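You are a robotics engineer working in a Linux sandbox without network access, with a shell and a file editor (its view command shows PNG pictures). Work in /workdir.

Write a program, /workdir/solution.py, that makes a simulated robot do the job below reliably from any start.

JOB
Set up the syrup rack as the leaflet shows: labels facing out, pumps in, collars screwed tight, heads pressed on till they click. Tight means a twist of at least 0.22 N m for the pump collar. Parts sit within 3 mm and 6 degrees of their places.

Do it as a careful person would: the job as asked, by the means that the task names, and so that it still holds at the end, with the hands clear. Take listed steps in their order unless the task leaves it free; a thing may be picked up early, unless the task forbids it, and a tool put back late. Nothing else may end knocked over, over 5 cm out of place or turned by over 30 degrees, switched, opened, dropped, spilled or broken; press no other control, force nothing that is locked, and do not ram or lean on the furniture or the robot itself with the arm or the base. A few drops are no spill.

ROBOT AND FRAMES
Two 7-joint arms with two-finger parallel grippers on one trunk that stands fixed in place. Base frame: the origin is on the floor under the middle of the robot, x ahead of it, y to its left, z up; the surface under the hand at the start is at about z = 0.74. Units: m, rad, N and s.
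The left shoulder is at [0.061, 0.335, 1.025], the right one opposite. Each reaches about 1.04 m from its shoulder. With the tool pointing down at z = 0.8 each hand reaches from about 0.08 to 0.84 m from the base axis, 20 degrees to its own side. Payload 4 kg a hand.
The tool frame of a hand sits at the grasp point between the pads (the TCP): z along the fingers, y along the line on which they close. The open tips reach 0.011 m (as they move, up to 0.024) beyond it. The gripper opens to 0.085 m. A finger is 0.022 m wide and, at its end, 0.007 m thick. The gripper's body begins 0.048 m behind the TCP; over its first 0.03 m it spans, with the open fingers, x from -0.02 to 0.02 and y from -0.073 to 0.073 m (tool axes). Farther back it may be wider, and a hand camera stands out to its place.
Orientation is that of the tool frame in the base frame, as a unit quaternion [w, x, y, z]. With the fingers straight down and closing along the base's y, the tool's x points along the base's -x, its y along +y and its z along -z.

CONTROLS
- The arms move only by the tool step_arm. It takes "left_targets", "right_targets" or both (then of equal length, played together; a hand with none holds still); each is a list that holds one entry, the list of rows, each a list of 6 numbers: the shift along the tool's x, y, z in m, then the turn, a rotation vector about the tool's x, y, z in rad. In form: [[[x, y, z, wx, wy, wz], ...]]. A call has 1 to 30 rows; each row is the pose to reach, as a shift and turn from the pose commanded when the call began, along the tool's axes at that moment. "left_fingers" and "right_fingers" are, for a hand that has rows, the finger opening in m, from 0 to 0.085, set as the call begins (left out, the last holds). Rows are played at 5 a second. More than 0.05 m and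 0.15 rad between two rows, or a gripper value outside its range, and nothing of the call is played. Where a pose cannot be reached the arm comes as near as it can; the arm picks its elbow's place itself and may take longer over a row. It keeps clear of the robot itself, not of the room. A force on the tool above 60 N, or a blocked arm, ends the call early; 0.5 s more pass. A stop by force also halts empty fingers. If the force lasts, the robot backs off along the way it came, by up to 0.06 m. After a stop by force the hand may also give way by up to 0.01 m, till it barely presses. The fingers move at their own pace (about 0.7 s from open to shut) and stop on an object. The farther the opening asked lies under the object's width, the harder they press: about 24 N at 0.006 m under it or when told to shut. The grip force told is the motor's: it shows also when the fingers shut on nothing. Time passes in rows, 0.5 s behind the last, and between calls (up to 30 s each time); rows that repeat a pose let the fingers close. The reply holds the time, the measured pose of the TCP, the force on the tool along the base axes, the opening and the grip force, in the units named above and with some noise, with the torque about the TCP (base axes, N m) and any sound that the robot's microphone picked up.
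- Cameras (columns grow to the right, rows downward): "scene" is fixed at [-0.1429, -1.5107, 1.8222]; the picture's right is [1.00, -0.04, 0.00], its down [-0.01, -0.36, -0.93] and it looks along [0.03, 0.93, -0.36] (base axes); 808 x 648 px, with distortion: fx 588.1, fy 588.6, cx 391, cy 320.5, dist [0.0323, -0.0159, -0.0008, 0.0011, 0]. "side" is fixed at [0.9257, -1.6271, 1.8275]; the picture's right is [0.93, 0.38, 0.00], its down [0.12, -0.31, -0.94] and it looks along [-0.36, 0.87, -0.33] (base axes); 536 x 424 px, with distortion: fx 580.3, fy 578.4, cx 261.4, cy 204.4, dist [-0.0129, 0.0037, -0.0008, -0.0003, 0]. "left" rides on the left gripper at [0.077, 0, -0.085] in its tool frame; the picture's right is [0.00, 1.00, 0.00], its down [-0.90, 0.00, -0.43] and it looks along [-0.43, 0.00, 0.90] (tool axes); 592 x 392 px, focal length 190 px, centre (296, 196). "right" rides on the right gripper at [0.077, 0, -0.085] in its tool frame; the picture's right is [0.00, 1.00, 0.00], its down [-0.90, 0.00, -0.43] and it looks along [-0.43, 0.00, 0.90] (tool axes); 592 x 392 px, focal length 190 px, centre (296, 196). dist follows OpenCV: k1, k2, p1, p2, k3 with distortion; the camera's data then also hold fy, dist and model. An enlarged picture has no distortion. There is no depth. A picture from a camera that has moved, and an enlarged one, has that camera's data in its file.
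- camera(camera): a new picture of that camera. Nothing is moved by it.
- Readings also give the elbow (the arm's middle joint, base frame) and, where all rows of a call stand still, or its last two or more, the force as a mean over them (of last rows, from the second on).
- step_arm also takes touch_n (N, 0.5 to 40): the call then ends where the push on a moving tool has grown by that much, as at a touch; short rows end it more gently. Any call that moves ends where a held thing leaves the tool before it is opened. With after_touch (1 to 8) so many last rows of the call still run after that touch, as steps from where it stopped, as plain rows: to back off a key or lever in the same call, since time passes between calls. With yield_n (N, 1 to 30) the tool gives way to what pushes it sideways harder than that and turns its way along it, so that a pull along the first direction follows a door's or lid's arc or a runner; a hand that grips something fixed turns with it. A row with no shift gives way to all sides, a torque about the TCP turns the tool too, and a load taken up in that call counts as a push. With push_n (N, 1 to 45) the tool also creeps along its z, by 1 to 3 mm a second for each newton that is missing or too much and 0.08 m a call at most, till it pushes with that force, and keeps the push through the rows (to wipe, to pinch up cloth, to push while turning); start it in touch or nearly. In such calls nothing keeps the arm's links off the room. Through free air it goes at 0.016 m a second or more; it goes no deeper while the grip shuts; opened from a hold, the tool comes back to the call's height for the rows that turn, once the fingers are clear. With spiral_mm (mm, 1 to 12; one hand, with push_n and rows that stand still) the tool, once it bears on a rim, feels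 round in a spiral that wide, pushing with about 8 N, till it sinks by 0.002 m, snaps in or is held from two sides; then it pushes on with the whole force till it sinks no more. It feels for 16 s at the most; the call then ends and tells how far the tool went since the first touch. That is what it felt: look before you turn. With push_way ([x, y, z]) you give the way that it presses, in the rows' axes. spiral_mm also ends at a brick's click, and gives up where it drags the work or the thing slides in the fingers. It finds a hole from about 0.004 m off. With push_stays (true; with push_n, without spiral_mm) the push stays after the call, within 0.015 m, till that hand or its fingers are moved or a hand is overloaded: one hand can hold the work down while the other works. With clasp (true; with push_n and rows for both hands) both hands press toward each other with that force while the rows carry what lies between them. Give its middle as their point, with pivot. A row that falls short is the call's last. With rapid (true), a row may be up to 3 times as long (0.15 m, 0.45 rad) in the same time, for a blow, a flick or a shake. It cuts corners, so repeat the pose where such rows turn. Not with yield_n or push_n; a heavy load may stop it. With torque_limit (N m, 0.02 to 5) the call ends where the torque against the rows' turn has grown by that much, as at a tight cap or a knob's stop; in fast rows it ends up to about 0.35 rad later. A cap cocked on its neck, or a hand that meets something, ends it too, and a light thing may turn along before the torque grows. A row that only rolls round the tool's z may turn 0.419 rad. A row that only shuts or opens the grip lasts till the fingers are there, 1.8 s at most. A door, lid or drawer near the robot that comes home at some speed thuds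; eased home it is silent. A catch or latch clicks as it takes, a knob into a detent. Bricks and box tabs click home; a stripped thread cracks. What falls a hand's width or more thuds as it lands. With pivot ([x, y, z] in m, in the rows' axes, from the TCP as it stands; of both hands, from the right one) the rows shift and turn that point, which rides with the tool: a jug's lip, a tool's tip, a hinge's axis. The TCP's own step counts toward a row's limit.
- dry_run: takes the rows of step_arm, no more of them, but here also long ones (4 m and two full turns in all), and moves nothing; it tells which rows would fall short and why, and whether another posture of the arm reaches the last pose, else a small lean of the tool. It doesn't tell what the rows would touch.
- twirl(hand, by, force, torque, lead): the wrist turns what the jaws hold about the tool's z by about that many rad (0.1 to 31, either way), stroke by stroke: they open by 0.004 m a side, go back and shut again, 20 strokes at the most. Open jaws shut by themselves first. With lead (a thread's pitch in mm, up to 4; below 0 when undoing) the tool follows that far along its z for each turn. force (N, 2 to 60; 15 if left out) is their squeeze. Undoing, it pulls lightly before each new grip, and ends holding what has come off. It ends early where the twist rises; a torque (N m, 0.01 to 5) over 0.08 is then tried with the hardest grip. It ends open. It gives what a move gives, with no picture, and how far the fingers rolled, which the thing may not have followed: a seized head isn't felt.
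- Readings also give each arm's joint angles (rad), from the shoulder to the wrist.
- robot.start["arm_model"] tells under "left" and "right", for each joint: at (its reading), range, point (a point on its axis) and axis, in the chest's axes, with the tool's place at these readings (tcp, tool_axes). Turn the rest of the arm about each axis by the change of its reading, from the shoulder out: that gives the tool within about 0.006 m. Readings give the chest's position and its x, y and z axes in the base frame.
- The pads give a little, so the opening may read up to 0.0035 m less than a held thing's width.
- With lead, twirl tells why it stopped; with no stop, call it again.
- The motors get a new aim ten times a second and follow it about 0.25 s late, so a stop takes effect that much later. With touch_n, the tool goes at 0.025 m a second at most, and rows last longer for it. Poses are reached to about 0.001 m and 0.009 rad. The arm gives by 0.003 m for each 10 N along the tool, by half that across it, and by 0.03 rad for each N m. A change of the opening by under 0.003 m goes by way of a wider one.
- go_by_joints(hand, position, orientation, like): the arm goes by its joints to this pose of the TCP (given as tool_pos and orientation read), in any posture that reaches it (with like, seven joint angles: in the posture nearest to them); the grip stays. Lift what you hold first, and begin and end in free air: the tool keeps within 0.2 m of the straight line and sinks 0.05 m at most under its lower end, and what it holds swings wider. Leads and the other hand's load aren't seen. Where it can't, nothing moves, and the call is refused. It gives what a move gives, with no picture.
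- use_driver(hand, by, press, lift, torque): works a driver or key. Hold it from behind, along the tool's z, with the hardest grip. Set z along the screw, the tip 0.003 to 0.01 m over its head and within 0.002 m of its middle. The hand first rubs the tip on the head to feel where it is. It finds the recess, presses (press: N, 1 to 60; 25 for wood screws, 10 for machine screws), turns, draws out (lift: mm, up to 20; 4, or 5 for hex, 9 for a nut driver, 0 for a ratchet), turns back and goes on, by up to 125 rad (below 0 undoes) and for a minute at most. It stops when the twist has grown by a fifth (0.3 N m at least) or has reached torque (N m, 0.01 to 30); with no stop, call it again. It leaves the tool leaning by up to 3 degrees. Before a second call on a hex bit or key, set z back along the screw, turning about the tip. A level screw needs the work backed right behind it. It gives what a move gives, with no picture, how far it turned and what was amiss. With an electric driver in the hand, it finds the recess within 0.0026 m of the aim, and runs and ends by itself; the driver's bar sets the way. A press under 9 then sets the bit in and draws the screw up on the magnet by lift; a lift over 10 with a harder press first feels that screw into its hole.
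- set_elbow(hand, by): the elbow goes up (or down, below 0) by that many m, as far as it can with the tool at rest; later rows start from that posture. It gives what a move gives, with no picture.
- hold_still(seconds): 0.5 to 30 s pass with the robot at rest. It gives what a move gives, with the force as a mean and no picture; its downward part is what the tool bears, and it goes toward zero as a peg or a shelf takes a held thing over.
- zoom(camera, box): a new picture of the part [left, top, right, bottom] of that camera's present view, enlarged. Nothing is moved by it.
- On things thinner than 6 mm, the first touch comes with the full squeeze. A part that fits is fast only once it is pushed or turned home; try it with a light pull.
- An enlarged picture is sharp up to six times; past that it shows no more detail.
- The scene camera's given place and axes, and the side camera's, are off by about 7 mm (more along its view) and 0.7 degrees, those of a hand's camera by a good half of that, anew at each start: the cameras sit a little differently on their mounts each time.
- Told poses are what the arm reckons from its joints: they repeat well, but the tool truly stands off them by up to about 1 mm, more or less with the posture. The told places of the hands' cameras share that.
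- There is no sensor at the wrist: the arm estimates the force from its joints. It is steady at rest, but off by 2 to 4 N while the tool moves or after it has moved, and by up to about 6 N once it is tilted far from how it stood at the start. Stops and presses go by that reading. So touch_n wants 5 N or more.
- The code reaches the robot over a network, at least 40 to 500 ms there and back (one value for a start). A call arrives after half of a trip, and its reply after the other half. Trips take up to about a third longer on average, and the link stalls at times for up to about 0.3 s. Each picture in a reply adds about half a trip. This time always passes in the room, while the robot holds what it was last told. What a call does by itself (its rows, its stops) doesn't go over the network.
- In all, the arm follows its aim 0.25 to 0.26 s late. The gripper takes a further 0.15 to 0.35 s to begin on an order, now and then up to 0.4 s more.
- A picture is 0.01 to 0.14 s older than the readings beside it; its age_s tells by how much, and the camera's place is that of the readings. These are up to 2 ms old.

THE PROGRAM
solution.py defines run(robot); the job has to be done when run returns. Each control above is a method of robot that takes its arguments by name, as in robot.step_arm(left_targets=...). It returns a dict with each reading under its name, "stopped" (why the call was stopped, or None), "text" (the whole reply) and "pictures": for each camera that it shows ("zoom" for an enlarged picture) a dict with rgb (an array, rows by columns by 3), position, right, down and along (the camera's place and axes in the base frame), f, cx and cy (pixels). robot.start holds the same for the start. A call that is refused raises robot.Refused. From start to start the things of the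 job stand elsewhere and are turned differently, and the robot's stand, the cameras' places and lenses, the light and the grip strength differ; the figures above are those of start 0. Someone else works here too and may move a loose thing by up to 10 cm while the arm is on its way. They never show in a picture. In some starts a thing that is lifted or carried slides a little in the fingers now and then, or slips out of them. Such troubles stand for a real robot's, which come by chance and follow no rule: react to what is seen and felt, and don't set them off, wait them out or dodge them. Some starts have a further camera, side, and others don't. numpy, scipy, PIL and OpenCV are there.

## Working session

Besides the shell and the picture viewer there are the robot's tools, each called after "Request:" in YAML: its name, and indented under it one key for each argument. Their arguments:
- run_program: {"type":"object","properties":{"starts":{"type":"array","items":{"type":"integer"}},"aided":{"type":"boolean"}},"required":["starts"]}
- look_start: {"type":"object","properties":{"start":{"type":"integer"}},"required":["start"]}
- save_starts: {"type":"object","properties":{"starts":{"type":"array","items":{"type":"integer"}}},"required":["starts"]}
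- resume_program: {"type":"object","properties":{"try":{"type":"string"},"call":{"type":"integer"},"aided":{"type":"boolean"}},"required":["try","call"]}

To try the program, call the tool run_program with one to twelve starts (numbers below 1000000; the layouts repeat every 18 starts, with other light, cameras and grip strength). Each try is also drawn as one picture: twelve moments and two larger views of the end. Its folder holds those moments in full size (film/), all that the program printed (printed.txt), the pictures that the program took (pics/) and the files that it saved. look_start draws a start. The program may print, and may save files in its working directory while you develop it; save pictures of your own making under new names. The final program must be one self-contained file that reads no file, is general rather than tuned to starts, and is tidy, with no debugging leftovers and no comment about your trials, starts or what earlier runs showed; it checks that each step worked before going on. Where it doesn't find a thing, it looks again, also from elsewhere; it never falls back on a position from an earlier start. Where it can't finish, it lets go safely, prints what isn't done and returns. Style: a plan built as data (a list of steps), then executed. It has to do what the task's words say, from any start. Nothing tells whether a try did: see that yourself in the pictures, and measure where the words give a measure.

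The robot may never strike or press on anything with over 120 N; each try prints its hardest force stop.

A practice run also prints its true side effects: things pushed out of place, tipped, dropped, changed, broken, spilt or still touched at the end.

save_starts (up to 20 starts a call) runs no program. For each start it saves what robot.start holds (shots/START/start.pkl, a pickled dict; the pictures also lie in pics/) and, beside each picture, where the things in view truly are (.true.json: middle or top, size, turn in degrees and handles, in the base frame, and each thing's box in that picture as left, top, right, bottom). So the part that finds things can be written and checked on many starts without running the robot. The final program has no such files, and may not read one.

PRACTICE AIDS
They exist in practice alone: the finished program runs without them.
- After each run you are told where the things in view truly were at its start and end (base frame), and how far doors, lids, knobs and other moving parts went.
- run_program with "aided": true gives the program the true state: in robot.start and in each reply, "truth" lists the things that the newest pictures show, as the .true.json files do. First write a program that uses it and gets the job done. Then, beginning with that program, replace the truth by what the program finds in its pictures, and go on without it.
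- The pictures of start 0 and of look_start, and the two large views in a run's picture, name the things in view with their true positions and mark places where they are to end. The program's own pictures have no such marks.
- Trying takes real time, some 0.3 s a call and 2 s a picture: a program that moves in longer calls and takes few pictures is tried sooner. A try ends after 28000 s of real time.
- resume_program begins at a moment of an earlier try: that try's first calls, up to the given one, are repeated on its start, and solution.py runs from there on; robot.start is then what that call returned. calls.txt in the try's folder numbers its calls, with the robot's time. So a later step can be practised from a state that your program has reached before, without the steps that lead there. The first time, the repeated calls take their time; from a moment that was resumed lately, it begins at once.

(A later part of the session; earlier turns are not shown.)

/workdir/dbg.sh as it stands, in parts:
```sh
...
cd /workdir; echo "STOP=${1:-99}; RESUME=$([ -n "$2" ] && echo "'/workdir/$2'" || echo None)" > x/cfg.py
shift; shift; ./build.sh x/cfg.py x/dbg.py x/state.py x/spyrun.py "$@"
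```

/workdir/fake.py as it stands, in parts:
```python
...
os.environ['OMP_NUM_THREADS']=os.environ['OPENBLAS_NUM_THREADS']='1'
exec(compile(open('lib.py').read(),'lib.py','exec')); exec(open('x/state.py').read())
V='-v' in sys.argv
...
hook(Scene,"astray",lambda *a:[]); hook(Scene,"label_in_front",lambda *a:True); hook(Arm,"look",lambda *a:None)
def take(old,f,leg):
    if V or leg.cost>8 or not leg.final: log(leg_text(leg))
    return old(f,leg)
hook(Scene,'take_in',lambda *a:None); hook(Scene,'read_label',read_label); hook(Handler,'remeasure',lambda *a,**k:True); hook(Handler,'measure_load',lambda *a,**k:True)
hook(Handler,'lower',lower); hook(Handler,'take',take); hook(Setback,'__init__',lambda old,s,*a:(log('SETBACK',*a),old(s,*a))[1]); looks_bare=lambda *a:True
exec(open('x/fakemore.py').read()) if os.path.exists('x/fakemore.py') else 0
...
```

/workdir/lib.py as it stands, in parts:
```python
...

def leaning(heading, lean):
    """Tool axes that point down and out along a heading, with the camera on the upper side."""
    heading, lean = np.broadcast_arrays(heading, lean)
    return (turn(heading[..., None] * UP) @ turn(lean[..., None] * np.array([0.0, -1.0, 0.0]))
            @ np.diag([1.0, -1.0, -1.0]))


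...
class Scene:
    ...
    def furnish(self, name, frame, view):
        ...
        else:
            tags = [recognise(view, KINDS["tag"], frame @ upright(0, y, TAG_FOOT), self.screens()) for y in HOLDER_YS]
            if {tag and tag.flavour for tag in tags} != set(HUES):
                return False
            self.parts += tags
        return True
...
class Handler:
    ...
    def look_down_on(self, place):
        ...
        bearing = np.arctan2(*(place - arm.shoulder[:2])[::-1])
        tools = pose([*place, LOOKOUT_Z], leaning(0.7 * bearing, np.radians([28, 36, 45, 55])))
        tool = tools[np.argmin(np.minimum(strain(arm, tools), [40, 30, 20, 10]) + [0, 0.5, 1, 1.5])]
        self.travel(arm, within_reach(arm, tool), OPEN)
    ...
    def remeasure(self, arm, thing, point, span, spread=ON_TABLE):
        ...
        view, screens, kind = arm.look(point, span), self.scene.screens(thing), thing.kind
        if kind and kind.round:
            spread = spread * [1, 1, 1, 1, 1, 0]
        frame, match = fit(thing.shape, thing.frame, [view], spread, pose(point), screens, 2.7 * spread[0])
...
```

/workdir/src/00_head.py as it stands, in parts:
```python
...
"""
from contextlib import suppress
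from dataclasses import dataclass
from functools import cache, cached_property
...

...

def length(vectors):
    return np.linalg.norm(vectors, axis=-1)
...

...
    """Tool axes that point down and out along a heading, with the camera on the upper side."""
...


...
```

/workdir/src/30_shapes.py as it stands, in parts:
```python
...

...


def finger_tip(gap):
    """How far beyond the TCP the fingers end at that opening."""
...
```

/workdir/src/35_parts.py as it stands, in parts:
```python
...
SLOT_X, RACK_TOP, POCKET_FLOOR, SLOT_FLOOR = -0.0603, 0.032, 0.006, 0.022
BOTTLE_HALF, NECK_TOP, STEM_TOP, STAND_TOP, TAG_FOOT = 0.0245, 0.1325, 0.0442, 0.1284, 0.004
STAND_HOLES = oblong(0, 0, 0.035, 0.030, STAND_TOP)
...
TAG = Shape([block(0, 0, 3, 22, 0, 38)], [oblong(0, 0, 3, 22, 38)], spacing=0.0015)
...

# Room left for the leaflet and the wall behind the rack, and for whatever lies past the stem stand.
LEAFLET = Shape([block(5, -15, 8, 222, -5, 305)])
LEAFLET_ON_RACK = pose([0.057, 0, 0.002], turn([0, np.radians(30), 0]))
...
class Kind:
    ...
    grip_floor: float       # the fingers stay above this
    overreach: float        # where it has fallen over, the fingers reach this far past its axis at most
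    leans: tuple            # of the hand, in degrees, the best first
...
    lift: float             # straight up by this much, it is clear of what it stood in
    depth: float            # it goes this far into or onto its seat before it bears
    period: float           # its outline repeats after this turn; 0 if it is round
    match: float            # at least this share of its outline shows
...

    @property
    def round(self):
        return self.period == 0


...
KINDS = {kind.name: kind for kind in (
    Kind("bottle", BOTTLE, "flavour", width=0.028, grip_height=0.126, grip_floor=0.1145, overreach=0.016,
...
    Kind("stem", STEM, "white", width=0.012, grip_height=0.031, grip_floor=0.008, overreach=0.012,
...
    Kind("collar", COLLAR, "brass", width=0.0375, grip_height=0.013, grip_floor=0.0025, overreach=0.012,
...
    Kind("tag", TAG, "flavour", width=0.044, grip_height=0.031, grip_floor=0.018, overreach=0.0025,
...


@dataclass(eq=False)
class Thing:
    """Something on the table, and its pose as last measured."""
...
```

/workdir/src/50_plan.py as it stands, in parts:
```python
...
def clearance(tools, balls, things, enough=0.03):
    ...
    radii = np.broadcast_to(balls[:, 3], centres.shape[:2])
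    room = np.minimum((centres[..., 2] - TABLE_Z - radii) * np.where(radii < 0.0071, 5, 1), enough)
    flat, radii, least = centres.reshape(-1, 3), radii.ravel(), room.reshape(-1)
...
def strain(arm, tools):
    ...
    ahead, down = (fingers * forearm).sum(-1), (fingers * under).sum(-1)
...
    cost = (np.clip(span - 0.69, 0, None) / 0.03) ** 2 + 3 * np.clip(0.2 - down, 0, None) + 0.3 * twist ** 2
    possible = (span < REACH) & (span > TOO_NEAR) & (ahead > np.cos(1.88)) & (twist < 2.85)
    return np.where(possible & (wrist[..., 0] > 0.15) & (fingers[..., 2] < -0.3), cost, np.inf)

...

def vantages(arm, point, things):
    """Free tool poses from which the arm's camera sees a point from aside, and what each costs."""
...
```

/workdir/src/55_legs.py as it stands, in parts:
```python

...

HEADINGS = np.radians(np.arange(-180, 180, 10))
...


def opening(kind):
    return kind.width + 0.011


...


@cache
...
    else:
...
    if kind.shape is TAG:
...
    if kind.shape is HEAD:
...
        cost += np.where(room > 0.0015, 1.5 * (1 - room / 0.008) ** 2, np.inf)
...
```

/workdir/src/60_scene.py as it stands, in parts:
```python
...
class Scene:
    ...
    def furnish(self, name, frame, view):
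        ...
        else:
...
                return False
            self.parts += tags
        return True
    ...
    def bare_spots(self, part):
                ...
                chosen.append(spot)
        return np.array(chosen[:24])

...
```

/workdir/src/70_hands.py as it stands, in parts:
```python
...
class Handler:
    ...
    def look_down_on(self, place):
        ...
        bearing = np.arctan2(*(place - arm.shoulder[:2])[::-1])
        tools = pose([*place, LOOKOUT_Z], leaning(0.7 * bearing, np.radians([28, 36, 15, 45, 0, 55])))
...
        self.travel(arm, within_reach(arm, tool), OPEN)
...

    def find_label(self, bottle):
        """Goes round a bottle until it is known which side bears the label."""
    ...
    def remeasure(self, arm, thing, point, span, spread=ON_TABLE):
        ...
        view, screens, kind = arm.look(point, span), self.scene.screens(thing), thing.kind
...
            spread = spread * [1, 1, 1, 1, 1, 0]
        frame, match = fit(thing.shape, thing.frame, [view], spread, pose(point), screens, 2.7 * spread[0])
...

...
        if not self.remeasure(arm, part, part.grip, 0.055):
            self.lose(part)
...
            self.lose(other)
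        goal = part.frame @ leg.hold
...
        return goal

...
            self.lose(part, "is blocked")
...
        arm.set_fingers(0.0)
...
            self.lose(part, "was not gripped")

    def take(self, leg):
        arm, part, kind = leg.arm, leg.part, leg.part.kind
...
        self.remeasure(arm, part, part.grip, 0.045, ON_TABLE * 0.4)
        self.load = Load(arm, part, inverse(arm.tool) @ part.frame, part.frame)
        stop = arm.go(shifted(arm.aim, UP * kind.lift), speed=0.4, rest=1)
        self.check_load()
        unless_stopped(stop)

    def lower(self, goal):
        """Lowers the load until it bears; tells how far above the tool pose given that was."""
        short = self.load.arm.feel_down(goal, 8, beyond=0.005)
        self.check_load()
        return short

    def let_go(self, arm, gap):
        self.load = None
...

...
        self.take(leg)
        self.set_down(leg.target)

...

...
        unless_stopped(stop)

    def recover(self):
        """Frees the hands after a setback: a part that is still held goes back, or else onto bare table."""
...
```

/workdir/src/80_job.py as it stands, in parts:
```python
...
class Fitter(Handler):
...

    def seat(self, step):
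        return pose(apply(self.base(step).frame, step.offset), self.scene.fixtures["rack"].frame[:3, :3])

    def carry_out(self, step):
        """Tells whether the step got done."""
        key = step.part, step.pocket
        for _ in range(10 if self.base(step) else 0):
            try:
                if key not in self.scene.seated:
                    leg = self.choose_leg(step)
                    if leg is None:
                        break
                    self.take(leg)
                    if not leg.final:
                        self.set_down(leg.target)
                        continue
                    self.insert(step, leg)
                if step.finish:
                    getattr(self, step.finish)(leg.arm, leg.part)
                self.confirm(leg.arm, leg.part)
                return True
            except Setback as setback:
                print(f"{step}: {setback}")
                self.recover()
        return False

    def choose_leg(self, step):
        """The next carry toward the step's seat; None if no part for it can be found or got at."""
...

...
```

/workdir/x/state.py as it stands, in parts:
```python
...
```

View /workdir/v/a.png

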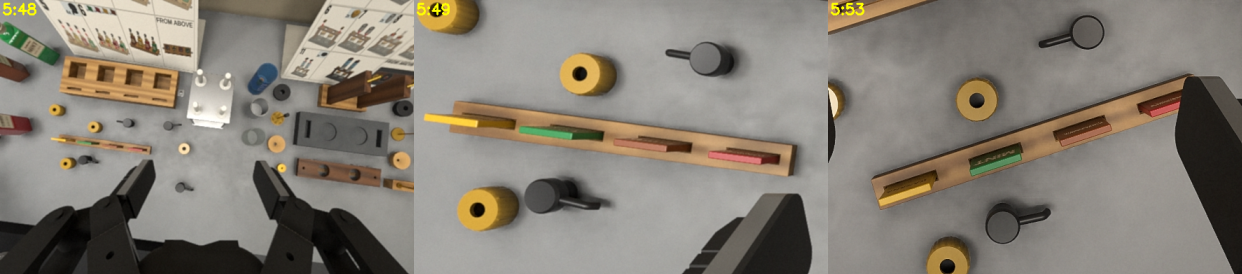

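```bash
cd /workdir && cat > t.py <<'E'
from ed import sub
sub('35','''
# Room left for''','''TAG_EDGE = Shape([block(0, 0, 3, 22, 36.5, 39.5)])

# Room left for''')
sub('60','''            tags = [recognise(view, KINDS["tag"], frame @ upright(0, y, TAG_FOOT), self.screens()) for y in HOLDER_YS]
            if {tag and tag.flavour for tag in tags} != set(HUES):
                return False
''','''            tags = [Thing(TAG, place, KINDS["tag"], flavour_of(*colours_of(view, TAG_EDGE, place, self.screens())[:2]))
                    for place in (frame @ upright(0, y, TAG_FOOT) for y in HOLDER_YS)]
            if {tag.flavour for tag in tags} != set(HUES):
                return False
''')
sub('70','''np.radians([28, 36, 45, 55])))
        tool = tools[np.argmin(np.minimum(strain(arm, tools), [40, 30, 20, 10]) + [0, 0.5, 1, 1.5])]''','''np.radians([28, 36, 15, 45, 0, 55])))
        tool = tools[np.argmin(np.minimum(strain(arm, tools), [40, 40, 40, 40, 40, 10]) + 0.4 * np.arange(6))]''')
s=open('src/35_parts.py').read()
a=s.index('    overreach: float'); b=s.index('@dataclass(eq=False)\nclass Thing')
s=s[:a]+'''    overreach: float        # where it has fallen over, the fingers reach this far past its axis at most
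    leans: tuple            # of the hand, in degrees, the best first
    sway: float             # in a tight spot the hand may also lean sideways by this many degrees
    lift: float             # straight up by this much, it is clear of what it stood in
    depth: float            # it goes this far into or onto its seat before it bears
    period: float           # its outline repeats after this turn; 0 if it is round
    match: float            # at least this share of its outline shows
    falls: tuple            # the ways that may be down once it has fallen

    @property
    def round(self):
        return self.period == 0


ON_FOOT, ON_SIDE, ON_TOP = (0, 0, -1), (1, 0, 0), (0, 0, 1)
KINDS = {kind.name: kind for kind in (
    Kind("bottle", BOTTLE, "flavour", width=0.028, grip_height=0.126, grip_floor=0.1145, overreach=0.016,
         leans=(30, 36, 24, 42, 18, 48, 55, 10, 0), sway=0, lift=0.040, depth=0.026, period=np.pi / 2, match=0.62,
         falls=(ON_FOOT, ON_SIDE)),
    Kind("stem", STEM, "white", width=0.012, grip_height=0.031, grip_floor=0.008, overreach=0.012,
         leans=(42, 36, 48, 30, 55, 62, 70), sway=0, lift=0.137, depth=0.1205, period=0, match=0.45,
         falls=((1, 0, -0.09),)),
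    Kind("collar", COLLAR, "brass", width=0.0375, grip_height=0.013, grip_floor=0.0025, overreach=0.012,
         leans=(32, 27, 38, 22, 44, 16, 50, 8, 0), sway=9, lift=0.030, depth=0.0507, period=0, match=0.62,
         falls=(ON_FOOT, ON_SIDE, ON_TOP)),
    Kind("head", HEAD, "black", width=0.030, grip_height=0.017, grip_floor=0.003, overreach=0.012,
         leans=(30, 24, 36, 42, 18, 48, 13, 7, 0), sway=17, lift=0.030, depth=0.005, period=2 * np.pi, match=0.62,
         falls=(ON_FOOT, ON_TOP, *((-0.28, side, slope) for side in (-1, 1) for slope in (0, -0.3)))),
    Kind("tag", TAG, "flavour", width=0.044, grip_height=0.031, grip_floor=0.018, overreach=0.0025,
         leans=(48, 53, 43, 58), sway=0, lift=0.030, depth=0.010, period=np.pi, match=0.6,
         falls=(ON_FOOT, ON_SIDE)))}
STANDING, LYING, UPSIDE_DOWN = range(3)


'''+s[b:]+'''
    @property
    def posture(self):
        return int(round(tilt_of(self.frame) / (np.pi / 2)))
'''
open('src/35_parts.py','w').write(s)
sub('00','''def leaning(heading, lean):
    """Tool axes that point down and out along a heading, with the camera on the upper side."""
    heading, lean = np.broadcast_arrays(heading, lean)
    return (turn(heading[..., None] * UP) @ turn(lean[..., None] * np.array([0.0, -1.0, 0.0]))
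            @ np.diag([1.0, -1.0, -1.0]))
''','''def leaning(heading, lean, sway=0.0):
    """Tool axes that point down and out along a heading, with the camera on the upper side."""
    heading, lean, sway = (np.asarray(angle)[..., None] for angle in (heading, lean, sway))
    return turn(heading * UP) @ turn(sway * [1, 0, 0]) @ turn(lean * [0, -1, 0]) @ np.diag([1.0, -1.0, -1.0])
''')
sub('50','np.minimum(centres[..., 2] - TABLE_Z - radii + np.where(radii < 0.005, enough, 0), enough)','np.minimum((centres[..., 2] - TABLE_Z - radii) * np.where(radii < 0.0071, 5, 1), enough)')
sub('50','''    twist = np.arccos(np.clip((unit((camera + fingers) * [1, 1, 0]) * out).sum(-1), -1, 1))
''','''    heading = unit((camera * (1 - fingers[..., 2:]) + fingers * camera[..., 2:]) * [1, 1, 0])
    twist = np.arccos(np.clip((heading * out).sum(-1), -1, 1))
''')
sub('50','(ahead > np.cos(1.88)) & (twist < 2.85)\n    return np.where(possible & (wrist[..., 0] > 0.15), cost','(ahead > np.cos(1.88)) & (twist < 2.85)\n    return np.where(possible & (wrist[..., 0] > 0.15) & (fingers[..., 2] < -0.3), cost')
s=open('src/50_plan.py').read()
a=s.index('def grasp(kind'); b=s.index('def vantages(')
tail=s[b:]
open('src/50_plan.py','w').write(s[:a]+tail)
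open('src/55_legs.py','w').write('''

# ---------------------------------------------------------------------------- choosing grasps

HEADINGS = np.radians(np.arange(-180, 180, 10))
FALLEN_LEANS = {LYING: (50, 42, 58, 66, 34, 78, 90, 110), UPSIDE_DOWN: (135, 125, 145)}


def opening(kind):
    return kind.width + 0.011


def grasp(kind, heading, lean, sway=0.0, overreach=np.inf):
    """Tool poses in a part's frame that hold it between the ends of the pads, clear of what it rests on."""
    corner = PAD * (abs(np.sin(lean)) + abs(np.cos(lean)))
    lowest = kind.grip_floor + corner * np.cos(sway) + (opening(kind) / 2 + 0.007) * abs(np.sin(sway))
    highest = kind.shape.corners[:, 2].max() - 0.002 - corner
    height = np.where(np.cos(lean) < -0.5, highest, np.maximum(kind.grip_height, lowest))
    back = np.clip(corner - overreach, 0, None) * np.sign(lean)
    middle = np.stack(np.broadcast_arrays(-back * np.cos(heading), -back * np.sin(heading), height), -1)
    return pose(middle, leaning(heading, lean, sway)) @ pose(UP * (PAD - finger_tip(kind.width)))


@cache
def grasps(kind, posture=STANDING, cramped=False):
    """The ways to hold a kind of part, a row of headings for each style, and what each costs."""
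    if posture != STANDING:
        styles = [(sign * lean, 0, reach) for reach in sorted({kind.overreach, min(kind.overreach, 0.0055)})[::-1]
                  for sign in (1, -1) for lean in FALLEN_LEANS[posture]]
    elif cramped:
        styles = [(lean, sway, kind.overreach + PAD) for lean in (30, *range(-24, 62, 4))
                  for sway in np.unique(kind.sway * np.array([-1, -0.6, 0, 0.6, 1]))]
    else:
        styles = [(lean, 0, kind.overreach + PAD) for lean in kind.leans]
    lean, sway, reach = np.array(styles).T[..., None]
    holds = grasp(kind, HEADINGS, np.radians(lean), np.radians(sway), reach)
    cost = ((abs(lean) - lean[0]) / 14) ** 2 + (sway / 14) ** 2 + 3.0 * (reach < kind.overreach) + 0 * HEADINGS
    if kind.shape is TAG:
        cost[:, abs(np.sin(HEADINGS)) > 0.01] = np.inf
    if kind.shape is HEAD:
        spout = Thing(Shape(HEAD.solids[2:]), upright(0, 0, 2 * TABLE_Z))
        room = clearance(spout.frame @ holds, gripper_balls(kind.width), [spout], 0.008)
        cost += np.where(room > 0.0015, 1.5 * (1 - room / 0.008) ** 2, np.inf)
    return holds, cost * (0.3 if cramped else 1)


def access(arm, tools, gap, things, rise):
    """Cost of the hand standing at the tool poses and rising from there; infinite where it cannot."""
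    cost = np.maximum(strain(arm, tools), strain(arm, shifted(tools, UP * max(rise, HOVER))))
    usable = np.isfinite(cost)
    if usable.any():
        balls = gripper_balls(gap)
        room = np.min([clearance(shifted(tools[usable], UP * up), balls, things, 0.014) for up in (0, HOVER)], 0)
        cost[usable] += np.where(room > 0.001, 6 * (1 - room / 0.014) ** 2, np.inf)
    return cost


def holding_costs(arm, kind, frames, holds, cost, things):
    """Adds to the holds' cost that of getting at a part at the frames."""
    tools = frames @ holds
    cost = np.broadcast_to(cost, tools.shape[:-2]).copy()
    usable = np.isfinite(cost)
    cost[usable] += access(arm, tools[usable], opening(kind), things, kind.lift)
    return cost


def sweep(costs):
    """First and last index of the widest easy run of headings, for the strokes that turn a collar."""
    easy = costs < costs.min() + 1.8
    runs = [(first, last) for first in np.flatnonzero(easy) for last in range(first, min(first + 14, len(costs)))
            if easy[first:last + 1].all()]
    return max(runs, key=lambda run: run[1] - run[0] - 0.3 * costs[run[0]:run[1] + 1].max(), default=(0, 0))


def seating_costs(arm, kind, seat, holds, things):
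    """Cost of putting a part on its seat with each hold; the camera has to look down on the seat."""
    cost = access(arm, seat @ holds, opening(kind), things, kind.depth + ABOVE_SEAT)
    cost[holds[..., 2, 0] < -0.01] = np.inf
    if kind.shape is COLLAR:
        for row in cost:
            first, last = sweep(row)
            row[:first] = row[last + 1:] = np.inf
            row += 40 / (last - first) if last > first + 2 else np.inf
    return cost


@dataclass
class Leg:
    """One move of a part by one hand: to its seat, or to where it can be taken anew."""
    cost: float
    arm: Arm
    part: Thing
    hold: np.ndarray
    target: np.ndarray
    act: str
    last_hold: np.ndarray = None


def best_leg(legs, things):
    """The cheapest of the legs once the arms' joints are taken into account; None if none can be gone."""
    for arm in {leg.arm for leg in legs}:
        own, ways = [leg for leg in legs if leg.arm is arm], []
        for leg in own:
            take, put = leg.part.frame @ leg.hold, leg.target @ (leg.hold if leg.last_hold is None else leg.last_hold)
            height = max(take[2, 3], put[2, 3]) + max(leg.part.kind.lift, 0.06)
            over_take, over_put = (within_reach(arm, shifted(end, UP * (height - end[2, 3]))) for end in (take, put))
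            ways.append([arm.aim, over_take, take, over_take, over_put, put])
        for leg, cost in zip(own, rehearse(arm, ways, things)):
            leg.cost += cost
    return min((leg for leg in legs if np.isfinite(leg.cost)), key=lambda leg: leg.cost, default=None)


def cheapest(costs, count=16):
    """Indices of a spread of the lowest finite costs."""
    order = np.argsort(costs, axis=None)[:np.isfinite(costs).sum()]
    picks = order[np.unique(np.geomspace(1, min(len(order), 150), count).round().astype(int)) - 1] if len(order) else order
    return list(zip(*np.unravel_index(picks, costs.shape)))


def direct_legs(arms, part, seat, things):
    """Ways to bring a part to its seat in one carry."""
    kind, turns = part.kind, HEADINGS[None] - HEADINGS[:, None]
    holds, base = grasps(kind, part.posture)
    turning = np.where(kind.round | (turns == 0) | (kind.shape is TAG) & (abs(np.sin(turns)) < 0.01), 0.3 * abs(turns), np.inf)
    for arm in arms:
        costs = (holding_costs(arm, kind, part.frame, holds, base, things)[:, :, None]
                 + seating_costs(arm, kind, seat, holds, things)[:, None] + turning)
        for style, take, put in cheapest(costs):
            yield Leg(costs[style, take, put], arm, part, holds[style, take], seat @ upright(0, 0, 0, turns[take, put]), "seat")


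def staging_legs(arms, part, seat, spots, things, cramped=False):
    """Ways to stand a part on one of the spots, turned so that it can go on to its seat."""
    kind, frames = part.kind, pose(spots)[:, None, None]

    def at_every_turn(arm, holds):
        costs = holding_costs(arm, kind, frames, holds, 0.0, things)
        return np.stack([np.roll(costs, -k, -1) for k in range(len(HEADINGS))], 1)

    holds, base = grasps(kind)
    onward = np.min([(at_every_turn(arm, holds) + base + seating_costs(arm, kind, seat, holds, things)).min((2, 3))
                     for arm in arms], 0).clip(0, 40)
    holds, base = grasps(kind, part.posture, cramped)
    for arm in arms:
        taking = holding_costs(arm, kind, part.frame, holds, np.where(holds[..., 2, 2] < -0.3, base, np.inf), things)
        styles = np.argsort(taking.min(1))[:9]
        costs = at_every_turn(arm, holds[styles]) + taking[styles] + onward[:, :, None, None]
        for style, take in cheapest(costs.min((0, 1))):
            spot, k = cheapest(costs[:, :, style, take])[0]
            target = upright(*spots[spot], k * 2 * np.pi / len(HEADINGS))
            yield Leg(5 + costs[spot, k, style, take], arm, part, holds[styles[style], take], target, "stage")


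def turning_legs(arms, part, seat, spots, things):
    """Ways to lay a fallen part on one of the spots, turned so that it can be righted from there."""
    kind, shape = part.kind, part.shape
    righting, ease = grasps(kind, LYING)
    ease = np.where(righting[..., 2, 2] < -0.3, ease, np.inf)
    if shape is STEM:
        ease = ease + np.min([seating_costs(arm, kind, seat, righting, things) for arm in arms], (0, 2))[:, None]
    places = pose(spots[:6, None], turn(HEADINGS[::3, None] * UP)).reshape(-1, 4, 4)
    holds, base = grasps(kind, part.posture)
    for arm in arms:
        taking = holding_costs(arm, kind, part.frame, holds, 0.2 * base, things)
        for index in cheapest(taking, 5):
            hold = holds[index]
            down = -part.frame[2, :3] if part.posture == LYING else unit(hold[:3, 2] * [1, 1, 0])
            targets = places @ resting(shape, down)
            targets = targets[clearance(shifted(targets, UP * 0.012), part_balls(shape), things) > 0.002]
            level = np.isfinite(ease) & (abs(righting[..., :3, 1] @ down) < 0.4) & (righting[..., :3, 2] @ down > 0)
            onward = np.min([holding_costs(other, kind, targets[:, None], righting[level], ease[level], things)
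                             for other in arms], (0, 2), initial=30)
            costs = holding_costs(arm, kind, targets, hold, taking[index] + onward, things)
            for place in cheapest(costs, 4):
                yield Leg(10 + costs[place], arm, part, hold, targets[place], "stage")


def raising_legs(arms, bottle, things):
    """Ways to raise a lying bottle by its neck, about the edge of its foot; the neck may swivel in the fingers."""
    kind, along = bottle.kind, unit(bottle.frame[:3, 2] * [1, 1, 0])
    foot = np.r_[bottle.position[:2], TABLE_Z] - along * BOTTLE_HALF
    targets = pose(foot + along * np.arange(0, 0.13, 0.03)[:, None], turn(UP * np.arctan2(along[1], along[0])))
    targets = targets[clearance(shifted(targets, UP * 0.02), part_balls(BOTTLE), things) > 0.002][:1]
    holds, base = grasps(kind, LYING)
    base = np.where(abs(holds[..., :3, 1] @ bottle.frame[2, :3]) < 0.09, 0.2 * base, np.inf)
    leans = np.radians(np.arange(-50, 61, 10))
    for arm, target in product(arms, targets):
        taking = holding_costs(arm, kind, bottle.frame, holds, base, things)
        for index in cheapest(taking, 8):
            lean = np.arctan2(holds[index][2, 0], -holds[index][2, 2])
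            lasts = grasp(kind, 0.0 if lean > 0 else np.pi, leans)
            costs = holding_costs(arm, kind, target, lasts, taking[index] + 2 * (leans - lean) ** 2, things)
            for last in cheapest(costs, 3):
                yield Leg(costs[last], arm, bottle, holds[index], target, "raise_up", lasts[last])


def dragging_legs(arms, part, things):
    """Ways to draw a part out of a tight spot with the shut fingertips on top of it."""
    kind, balls = part.kind, gripper_balls(0.0)
    shifts = np.concatenate([ring(distance, 0, 16) for distance in (0.025, 0.045, 0.07)])
    ways = shifts[:, None] * np.linspace(0, 1, 5)[:, None]
    room = clearance(shifted(part.frame, ways), np.c_[part.shape.filling[:80], np.full(80, 0.001)], things, 0.003)
    ways = ways[(room >= room[:, :1] - 1e-4).all(1)]
    ends = shifted(part.frame, ways[:, -1])
    onward = np.min([holding_costs(arm, kind, ends[:, None, None], *grasps(kind, part.posture), things)
                     for arm in arms], (0, 2, 3), initial=20)
    onward -= 100 * clearance(pose(part.grip + ways[:, -1]), np.array([[0, 0, 0.08, 0.001]]), things, 0.08)
    heading, lean, sway = (grid.ravel() for grid in np.meshgrid(HEADINGS[::2], [0.2, 0.4, 0.6, 0.8], [-0.4, -0.2, 0.2, 0.4]))
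    tools = pose(np.zeros(3), leaning(heading, lean, sway))
    tips = apply(tools, balls[:, :3]) - UP * balls[:, 3:]
    tools = shifted(tools, part.top - tips[np.arange(len(tips)), tips[..., 2].argmin(1)])
    for arm in arms:
        near = tools[np.isfinite(access(arm, tools, 0.0, things, 0))]
        costs = access(arm, shifted(near[:, None, None], ways[:, ::2]), 0.0, things, 0).max(2) + onward
        for tool, way in cheapest(costs):
            yield Leg(15 + costs[tool, way], arm, part, inverse(part.frame) @ near[tool], ends[way], "drag")
''')
sub('50','HEADINGS = np.radians(np.arange(-180, 180, 10))\n','')
sub('00','from itertools import cycle','from itertools import cycle, product')
sub('35','NECK_TOP, STEM_TOP, STAND_TOP, TAG_FOOT = 0.1325,','BOTTLE_HALF, NECK_TOP, STEM_TOP, STAND_TOP, TAG_FOOT = 0.0245, 0.1325,')
sub('35','''    @property
    def posture(self):''','''    @property
    def top(self):
        """Where a finger from above meets the part."""
        column = (self.middle if self.shape is TAG else self.grip) + UP * np.arange(0, 0.03, 0.001)[:, None]
        local = apply(inverse(self.frame), column)
        return column[np.min([solid.distance(local) for solid in self.shape.solids], 0) < 0.0005][-1]

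    @property
    def posture(self):''')
sub('30','''def finger_tip(gap):''','''def resting(shape, down):
    """The pose in which a shape rests on level ground, its middle over the origin, with that way of its own down."""
    down = unit(np.asarray(down, float))
    axes = turn(unit(np.cross(down + [1e-9, 0, 0], -UP)) * np.arccos(-down[2]))
    return pose(-np.r_[(axes @ shape.middle)[:2], (shape.corners @ axes[2]).min()], axes)


def finger_tip(gap):''')
# ---- handler
sub('70','''    def take(self, leg):
        arm, part, kind = leg.arm, leg.part, leg.part.kind
        self.travel(arm, shifted(part.frame @ leg.hold, UP * HOVER), opening(kind))
        if not self.remeasure(arm, part, part.grip, 0.055):
            self.lose(part)
        for other in self.scene.astray(arm, arm.look()):
            self.lose(other)
        goal = part.frame @ leg.hold
        unless_stopped(arm.go(arm.exact(shifted(goal, UP * 0.03)), speed=0.5))
        if arm.feel_down(goal, 12) > 0.003:
            self.lose(part, "is blocked")
        arm.set_fingers(0.0)
        if abs(arm.gap - kind.width) > 0.004:
            self.lose(part, "was not gripped")
        self.remeasure(arm, part, part.grip, 0.045, ON_TABLE * 0.4)
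''','''    def approach(self, leg, gap):
        """Brings the hand just over a part, as seen from there; returns the tool pose that meets the part."""
        arm, part = leg.arm, leg.part
        self.travel(arm, shifted(part.frame @ leg.hold, UP * HOVER), opening(part.kind))
        if not self.remeasure(arm, part, part.grip, 0.055):
            self.lose(part)
        for other in self.scene.astray(arm, arm.look()):
            self.lose(other)
        goal = part.frame @ leg.hold
        unless_stopped(arm.go(arm.exact(shifted(goal, UP * 0.03)), speed=0.3, fingers=gap))
        return goal

    def grip(self, leg):
        arm, part = leg.arm, leg.part
        short = arm.feel_down(self.approach(leg, None), 12)
        if short > 0.003:
            self.lose(part, "is blocked")
        if self.rig.reply["stopped"]:
            arm.go(shifted(arm.aim, UP * 0.001))
        arm.set_fingers(0.0)
        if abs(arm.gap - part.kind.width) > 0.004:
            self.lose(part, "was not gripped")

    def take(self, leg):
        arm, part, kind = leg.arm, leg.part, leg.part.kind
        self.grip(leg)
        self.remeasure(arm, part, part.grip, 0.045, ON_TABLE * 0.4)
''')
sub('70','''    def recover(self):''','''    def stage(self, leg):
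        self.take(leg)
        self.set_down(leg.target)

    def drag(self, leg):
        arm, part, shift = leg.arm, leg.part, leg.target[:3, 3] - leg.part.position
        arm.feel_down(self.approach(leg, 0.0), 6, beyond=0.008)
        pressed = shifted(arm.aim, -UP * 0.001)
        arm.go(pressed, shifted(pressed, shift), speed=0.1, touch_n=20)
        part.frame = shifted(part.frame, (arm.aim - pressed)[:3, 3] * [1, 1, 0])
        self.let_go(arm, None)

    def raise_up(self, leg):
        arm, bottle = leg.arm, leg.part
        self.grip(leg)
        first, last = arm.aim, leg.target @ leg.last_hold
        shares = np.linspace(0, 1, 26)[1:, None]
        rows = arm.between(first, last, shares)
        rise = np.sin(shares * np.pi / 2) * (1 + 2 * BOTTLE_HALF / NECK_TOP * np.cos(shares * np.pi / 2))
        rows[:, :3, 3] = first[:3, 3] + (last - first)[:3, 3] * np.where(UP, rise, 1 - np.cos(shares * np.pi / 2))
        stop = arm.play(rows, touch_n=30)
        self.let_go(arm, opening(bottle.kind) + 0.01)
        self.scene.forget(bottle)
        unless_stopped(stop)

    def recover(self):''')
sub('70','        if kind and kind.round:\n','        if kind and kind.round and thing.posture != LYING:\n')
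E
python3 t.py && echo ok
```

```text
ok
```

```bash
cd /workdir && cat > t.py <<'E'
from ed import sub
s=open('src/70_hands.py').read()
a=s.index('    def raise_up('); b=s.index('    def recover(')
s=s[:a]+'''    def raise_up(self, leg):
        arm, bottle, edge = leg.arm, leg.part, np.array([BOTTLE_HALF, 0, 0])
        self.grip(leg)
        to_go = np.linspace(0.9, 0, 10)
        frames = leg.target @ pose(edge, turn(np.outer(to_go, [0, np.pi / 2, 0]))) @ pose(-edge)
        drawn = (bottle.position - apply(leg.target, edge)) * [1, 1, 0]
        frames = shifted(frames, np.outer(np.clip(2.5 * to_go - 1.25, 0, 1), drawn))
        first, last = lean_of(leg.hold), lean_of(leg.last_hold)
        stop = arm.go(*frames @ grasp(bottle.kind, 0.0 if first > 0 else np.pi, last + (first - last) * to_go),
                      speed=0.4, touch_n=30)
        self.let_go(arm, opening(bottle.kind) + 0.01)
        self.scene.forget(bottle)
        unless_stopped(stop)

'''+s[b:]
open('src/70_hands.py','w').write(s)
sub('00','def length(vectors):','''def lean_of(tool):
    return np.arctan2(tool[..., 2, 0], -tool[..., 2, 2])


def length(vectors):''')
sub('00','import suppress','import contextmanager, suppress')
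sub('55','np.arctan2(holds[index][2, 0], -holds[index][2, 2])','lean_of(holds[index])')
sub('55','cost[holds[..., 2, 0] < -0.01]','cost[lean_of(holds) < -0.01]')
sub('35','(self.middle if self.shape is TAG else self.grip) + UP * np.arange(0, 0.03, 0.001)','apply(self.frame, UP * self.shape.middle) + UP * np.arange(0, 0.04, 0.001)')
s=open('src/80_job.py').read()
a=s.index('    def seat(self'); b=s.index('    def drawn_back(')
s=s[:a]+'''    def seat(self, step):
        base = self.base(step)
        under = base.frame if base else self.seat(next(s for s in PLAN if (s.part, s.pocket) == (step.onto, step.pocket)))
        return pose(apply(under, step.offset), self.scene.fixtures["rack"].frame[:3, :3])

    @contextmanager
    def attempt(self, step):
        try:
            yield
        except Setback as setback:
            print(f"{step}: {setback}")
            self.recover()

    def make_room(self, step):
        """Moves out beforehand any part for the step that the bottles in the rack would shut in."""
        kind, scene = KINDS[step.part], self.scene
        later = [*scene.fixtures.values(), *scene.zones, *(Thing(BOTTLE, self.seat(s)) for s in PLAN if s.part == "bottle")]
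        for _ in range(6):
            with self.attempt(step):
                self.find_missing()
                shut_in = [part for part in scene.loose(kind) if all(holding_costs(
                    arm, kind, part.frame, grasps(kind, part.posture, cramped)[0], 0.0, later).min() > 5
                    for cramped in (False, True) for arm in self.rig.arms)]
                leg = self.choose_leg(shut_in, self.seat(step), direct=False)
                if leg is None:
                    return
                getattr(self, leg.act)(leg)

    def carry_out(self, step):
        """Tells whether the step got done."""
        kind, scene = KINDS[step.part], self.scene
        for _ in range(12 if self.base(step) else 0):
            with self.attempt(step):
                if (step.part, step.pocket) not in scene.seated:
                    self.find_missing()
                    self.search(lambda: scene.loose(kind, step.flavour))
                    leg = self.choose_leg(scene.loose(kind, step.flavour), self.seat(step))
                    if leg is None:
                        break
                    if leg.act != "seat":
                        getattr(self, leg.act)(leg)
                        continue
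                    self.take(leg)
                    self.insert(step, leg)
                if step.finish:
                    getattr(self, step.finish)(leg.arm, leg.part)
                self.confirm(leg.arm, leg.part)
                return True
        return False

    def choose_leg(self, parts, seat, direct=True):
        """The next move of one of the parts toward the seat, fallen ones first; None if none can be got at."""
        for part in parts:
            if part.shape is BOTTLE and part.posture == STANDING:
                self.find_label(part)
        for worst_posture in (1.0, 0.1) if parts else ():
            for arm in self.rig.arms:
                if posture_cost(arm.joints) > worst_posture:
                    self.untangle(arm)
            legs = [next_leg(self.rig.arms, part, seat, self.scene, direct) for part in parts]
            if any(legs):
                return min(filter(None, legs), key=lambda leg: leg.cost - 15 * (leg.part.posture != STANDING))
        return None

'''+s[b:]
open('src/80_job.py','w').write(s)
open('src/55_legs.py','a').write('''

def next_leg(arms, part, seat, scene, direct):
    """The best next move of a part, from ever more roundabout ways; None if there is none."""
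    things, fallen = scene.obstacles(part), part.posture != STANDING
    spots = cache(lambda: scene.bare_spots(part))
    ways = [(direct and (not fallen or part.shape in (STEM, TAG)), lambda: direct_legs(arms, part, seat, things)),
            (fallen and part.shape is BOTTLE, lambda: raising_legs(arms, part, things)),
            (part.shape not in ((STEM, BOTTLE) if fallen else (STEM,)),
             lambda: staging_legs(arms, part, seat, spots(), things)),
            (not fallen and part.shape is not STEM, lambda: staging_legs(arms, part, seat, spots(), things, True)),
            (fallen and part.shape is not BOTTLE, lambda: turning_legs(arms, part, seat, spots(), things)),
            (fallen or part.shape not in (BOTTLE, STEM), lambda: dragging_legs(arms, part, things))]
    best = None
    for legs in (legs for suits, legs in ways if suits):
        best = min(filter(None, [best, best_leg(list(legs()), things)]), key=lambda leg: leg.cost, default=None)
        if best and best.cost < (9 if best.act == "seat" else 30):
            break
    return best
''')
sub('70','''    def find_label(''','''    def find_missing(self):
        """Looks for whatever has gone missing since the last such search."""
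        if self.scene.last_seen is not None:
            self.search(self.scene.complete, self.scene.last_seen)
        self.scene.last_seen = None

    def find_label(''')
sub('80','''        seat, lean = pose(collar.position), np.pi - tilt_of(arm.aim)
        low, high = HEADINGS[list(sweep(access(arm, kind, seat, grasp(kind, HEADINGS, lean), things, 0.01)))]''','''        seat, lean = pose(collar.position), lean_of(arm.aim)
        low, high = HEADINGS[list(sweep(access(arm, seat @ grasp(kind, HEADINGS, lean), opening(kind), things, 0)))]''')
sub('80','''    undone = [''','''    for step in PLAN:
        if step.finish and step.pocket == 0 and "rack" in fitter.scene.fixtures:
            fitter.make_room(step)
    undone = [''')
sub('60','return np.array(chosen[:24])','return np.reshape(chosen[:24], (-1, 3))')
sub('x/state.py',"180-np.degrees(tilt_of(l.hold)),h(l.part.frame@l.hold),h(l.target@l.hold),'' if l.final else 'STAGE '+at(l.target))","np.degrees(lean_of(l.hold)),h(l.part.frame@l.hold),h(l.target@l.hold),'' if l.act=='seat' else 'sway %.0f '%np.degrees(np.arcsin((l.part.frame@l.hold)[2,1]))+l.act.upper()+at(l.part.frame)+at(l.target))")
sub('fake.py','not leg.final',"leg.act!='seat'")
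sub('fake.py',"def take(old,f,leg):","def take(old,f,leg,*a):")
sub('fake.py',"    return old(f,leg)\n","    return old(f,leg,*a)\n")
sub('fake.py',"hook(Handler,'take',take)","hook(Handler,'approach',take)")
sub('x/spyrun.py',"def take(old,f,leg): N('LEG',leg_text(leg)); return old(f,leg)","def take(old,f,leg,*a): N('LEG',leg_text(leg)); return old(f,leg,*a)")
sub('x/spyrun.py',"hook(Handler,'take',take)","hook(Handler,'approach',take)")
E
python3 t.py && ./build.sh && cat > fk.sh <<'E'
#!/bin/bash
python3 fake.py runs/015_start{0,9}/s00.pkl runs/016_start{1,2,8}/s00.pkl runs/017_start{3,4,6}/s00.pkl > o1.txt 2>&1 & python3 fake.py runs/017_start{10,11,12,13,14,15,16}/s00.pkl > o2.txt 2>&1; wait; cat o1.txt o2.txt | grep -v "^   J[lr]\|bottle . cost 1" | sed -E 's/([0-9]\.[0-9]{3})[0-9]/\1/g; s/ 0.740 / /g; s/ t0.0//g; s/runs.0.._//; s/.s00.pkl//' | cut -c1-130
E
chmod +x fk.sh; ./fk.sh
```

```text
UNDEFINED self in top
UNDEFINED column in top
UNDEFINED solid in top
Traceback (most recent call last):
  File "/workdir/fake.py", line 62, in <module>
    r=Fake(); del out[:]; t=time.process_time(); Handler.get_bearings=lambda f:setup(f,path); run(r)
                                                                                              ~~~^^^
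  File "lib.py", line 1890, in run
    undone = [step for step in PLAN if not fitter.carry_out(step)]
                                           ~~~~~~~~~~~~~~~~^^^^^^
  File "lib.py", line 1725, in carry_out
    leg = self.choose_leg(scene.loose(kind, step.flavour), self.seat(step))
  File "lib.py", line 1748, in choose_leg
    legs = [next_leg(self.rig.arms, part, seat, self.scene, direct) for part in parts]
            ~~~~~~~~^^^^^^^^^^^^^^^^^^^^^^^^^^^^^^^^^^^^^^^^^^^^^^^
  File "lib.py", line 1221, in next_leg
    best = min(filter(None, [best, best_leg(list(legs()), things)]), key=lambda leg: leg.cost, default=None)
                                            ~~~~^^^^^^^^
  File "lib.py", line 1137, in staging_legs
    for style, take in cheapest(costs.min((0, 1))):
                                ~~~~~~~~~^^^^^^^^
ValueError: zero-size array to reduction operation minimum which has no identity
Traceback (most recent call last):
  File "/workdir/fake.py", line 62, in <module>
    r=Fake(); del out[:]; t=time.process_time(); Handler.get_bearings=lambda f:setup(f,path); run(r)
                                                                                              ~~~^^^
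  File "lib.py", line 1890, in run
    undone = [step for step in PLAN if not fitter.carry_out(step)]
                                           ~~~~~~~~~~~~~~~~^^^^^^
  File "lib.py", line 1725, in carry_out
    leg = self.choose_leg(scene.loose(kind, step.flavour), self.seat(step))
  File "lib.py", line 1748, in choose_leg
    legs = [next_leg(self.rig.arms, part, seat, self.scene, direct) for part in parts]
            ~~~~~~~~^^^^^^^^^^^^^^^^^^^^^^^^^^^^^^^^^^^^^^^^^^^^^^^
  File "lib.py", line 1221, in next_leg
    best = min(filter(None, [best, best_leg(list(legs()), things)]), key=lambda leg: leg.cost, default=None)
                                            ~~~~^^^^^^^^
  File "lib.py", line 1137, in staging_legs
    for style, take in cheapest(costs.min((0, 1))):
                                ~~~~~~~~~^^^^^^^^
ValueError: zero-size array to reduction operation minimum which has no identity
```

```bash
cd /workdir && cat > t.py <<'E'
from ed import sub
sub('50','np.minimum((centres[..., 2] - TABLE_Z - radii) * np.where(radii < 0.0071, 5, 1), enough)','np.minimum(centres[..., 2] - TABLE_Z - radii, enough)\n    room[(room > 0.0008) & (radii < 0.0071)] = enough       # the fingertips may come close to the table')
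sub('35','def top(self)','def crest(self)'); sub('55','part.top -','part.crest -')
sub('55','cheapest(costs.min((0, 1)))','cheapest(costs.min((0, 1), initial=np.inf))')
E
python3 t.py && ./build.sh && ./fk.sh 2>&1 | tail -60
```

```text
== start0 t=873 calls=410 cpu=5
   car.bottle l cost 6.4 lean 30 take 54 put -30 sway -0 STAGE(0.712 0.583 y-176)(0.780 0.510 y100) 
   collar l cost 8.6 lean 44 take -60 put -60  
== start9 t=818 calls=368 cpu=19
   head r cost 15.7 lean 52 take 41 put 31 sway 17 STAGE(0.663 -0.055 y80)(0.600 0.250 y70) 
   ROOM-0.4 
   Not done: collar of the mint syrup 
== start1 t=912 calls=421 cpu=10
   head r cost 8.6 lean 8 take 36 put 82 sway 17 STAGE(0.836 -0.300 y-116)(0.460 -0.010 y-70) 
== start2 t=893 calls=410 cpu=6
   che.bottle l cost 6.4 lean 24 take 24 put -70 sway 0 STAGE(0.829 0.314 y-176)(0.400 0.030 y90) 
== start8 t=887 calls=403 cpu=5
   NOTKEPT (0.708 -0.197 0.895 y-100 t153.0) [-3.  -0.9 -2.7  1.  -0.9  1.3  1.8] 
   NOTKEPT (0.708 -0.197 0.894 y-100 t153.0) [-3.  -0.9 -2.7  1.  -0.8  1.3  1.8] 
   NOTKEPT (0.707 -0.272 0.892 y100 t136.0) [ 0.2  1.2 -0.7  0.8  1.3  1.7 -2.1] 
   NOTKEPT (0.707 -0.273 0.892 y100 t136.0) [ 0.7  1.2  1.   0.9 -0.1  1.4 -1.6] 
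== start3 t=930 calls=436 cpu=11
   che.bottle l cost 6.7 lean 24 take -44 put 40 sway -0 STAGE(0.717 0.459 y-144)(0.820 0.330 y-60) 
   head l cost 7.1 lean 24 take -24 put -90 sway -0 STAGE(0.551 -0.283 y166)(0.440 -0.010 y100) 
   head r cost 10.4 lean 12 take 16 put 38 sway -10 STAGE(0.810 -0.206 y-12)(0.620 0.110 y10) 
== start4 t=925 calls=421 cpu=8
   head r cost 7.9 lean 24 take -15 put 70 sway -0 STAGE(0.572 -0.313 y-175)(0.520 -0.190 y-90) 
== start6 t=944 calls=436 cpu=13
   min.bottle l cost 6.8 lean 30 take 30 put -70 sway -0 STAGE(0.818 0.519 y-160)(0.440 0.130 y100) 
   head l cost 6.8 lean 24 take -14 put -80 sway -0 STAGE(0.566 -0.031 y146)(0.500 -0.030 y80) 
   head r cost 11.3 lean 23 take 89 put 89 sway 23 DRAG(0.865 -0.137 y142)(0.896 -0.169 y142) 
   ROOM-8.0 
   ROOM-9.0 x2
   NOTKEPT (0.831 -0.174 1.080 y170 t148.0) [ 3.  -1.1  1.7  0.5  1.1  1.4  1.1] 
   head r cost 8.5 lean 30 take -8 put 100 sway 0 STAGE(0.896 -0.169 y142)(0.440 -0.010 y-110) 
== start10 t=878 calls=399 cpu=5
== start11 t=848 calls=397 cpu=5
== start12 t=938 calls=422 cpu=8
   min.bottle l cost 6.9 lean 24 take 40 put -80 sway -0 STAGE(0.715 0.464 y-150)(0.400 0.010 y90) 
   head r cost 7.2 lean 24 take 17 put 100 sway -0 STAGE(0.828 -0.251 y-173)(0.400 0.010 y-90) 
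== start13 t=891 calls=409 cpu=5
   NOTKEPT (0.589 0.237 1.080 y-69 t144.0) [ 0.6  1.   0.9  0.5 -0.1  2.1 -1.9] 
== start14 t=912 calls=418 cpu=7
   head l cost 7.6 lean 24 take 43 put -23 sway 17 STAGE(0.601 -0.235 y85)(0.620 0.130 y20) 
   NOTKEPT (0.522 0.042 0.815 y180 t132.0) [ 1.5  1.   0.8  1.9  1.5  0.1 -2.6] 
== start15 t=888 calls=407 cpu=7
   head r cost 10.3 lean 18 take 63 put 110 sway -0 STAGE(0.788 -0.213 y-147)(0.400 0.070 y-100) 
== start16 t=872 calls=404 cpu=5
```

```bash
cd /workdir && cat > t.py <<'E'
import sys; sys.argv=['x']; __name__='x'; exec(open('fake.py').read())
r=Fake(); f=setup(Fitter(r),'runs/017_start6/s00.pkl'); sc=f.scene; arm=f.rig.arms[1]
p=max(sc.loose(KINDS['head']),key=lambda p:p.position[0]); th=[t for t in sc.obstacles(p) if t.shape is not STEM]
H,b=grasps(p.kind,0,True); c=holding_costs(arm,p.kind,p.frame,H,b,th); print(np.isfinite(c).sum(),c.min())
legs=list(staging_legs(f.rig.arms,p,f.seat(PLAN[15]),sc.bare_spots(p),th,True)); print(len(legs),[leg_text(l)[:52] for l in legs[:3]]); print(leg_text(best_leg(legs,th)))
r=Fake(); f=setup(Fitter(r),'runs/015_start9/s00.pkl'); sc=f.scene
p=max(sc.loose(KINDS['collar']),key=lambda p:-p.position[1]); th=sc.obstacles(p)
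legs=list(dragging_legs(f.rig.arms,p,th)); print(len(legs),[leg_text(l) for l in legs[:3]]); print(leg_text(best_leg(legs,th)))
E
python3 t.py
```

```text
13 1.5200627900789376
11 ['head r cost 8.0 lean 20 take -14 put 74 sway -17 STA', 'head r cost 8.3 lean 24 take -15 put 73 sway -17 STA', 'head r cost 8.6 lean 20 take -24 put 74 sway -17 STA']
head r cost 8.7 lean 20 take -14 put 74 sway -17 STAGE(0.8650 -0.1372 0.7400 y142 t0.0)(0.4400 0.1300 0.7400 y-130 t0.0)
0 []
None
```

```bash
cd /workdir && cat > t.py <<'E'
import sys; sys.argv=['x']; __name__='x'; exec(open('fake.py').read())
r=Fake(); f=setup(Fitter(r),'runs/015_start9/s00.pkl'); sc=f.scene
p=max(sc.loose(KINDS['collar']),key=lambda p:-p.position[1]); th=sc.obstacles(p); print(p.crest,at(sc.fixtures['stand'].frame),at(sc.fixtures['rack'].frame))
balls=gripper_balls(0.)
H,L,S=(g.ravel() for g in np.meshgrid(HEADINGS,np.arange(-.3,1.2,.07),np.arange(-.8,.81,.1)))
tools = pose(np.zeros(3), leaning(H,L,S)); tips = apply(tools, balls[:, :3]) - UP * balls[:, 3:]
tools = shifted(tools, p.crest - tips[np.arange(len(tips)), tips[..., 2].argmin(1)])
for off in ([0,0,0],[.008,.008,0]):
  for arm in f.rig.arms:
    T=shifted(tools,off); ok=np.flatnonzero(np.isfinite(strain(arm,shifted(T,UP*HOVER))))
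    room=clearance(T[ok],balls,th)
    for j in np.argsort(-room)[:3]:
        i=ok[j]; print(off,arm.name,round(room[j]*1e3,1),np.degrees([H[i],L[i],S[i]]).round(),[(nm(t),round(float(clearance(T[i],balls,[t]))*1e3)) for t in th if clearance(T[i],balls,[t])<.012])
E
python3 t.py
```

```text
[ 0.78274207 -0.25371241  0.758     ] (0.6937 -0.2930 0.7400 y0 t0.0) (0.7577 0.0022 0.7400 y-0 t0.0)
[0, 0, 0] left 12.4 [-80.  63.  11.] []
[0, 0, 0] left 11.1 [-80.  63.  17.] [('rack', 11), ('stand', 11)]
[0, 0, 0] left 10.0 [-80.  59.  11.] [('stand', 10)]
[0, 0, 0] right 11.8 [ 20.   3. -40.] [('stand', 12)]
[0, 0, 0] right 11.4 [ 20.   3. -34.] [('stand', 11)]
[0, 0, 0] right 10.5 [ 10.   7. -34.] [('leaflet', 10), ('stand', 11)]
[0.008, 0.008, 0] left 15.1 [-80.  55.  17.] []
[0.008, 0.008, 0] left 14.1 [-70.  63.  11.] []
[0.008, 0.008, 0] left 13.6 [-70.  59.   6.] []
[0.008, 0.008, 0] right 15.1 [-80.  55.  17.] []
[0.008, 0.008, 0] right 14.1 [-70.  63.  11.] []
[0.008, 0.008, 0] right 14.0 [-180.  -13.   34.] []
```

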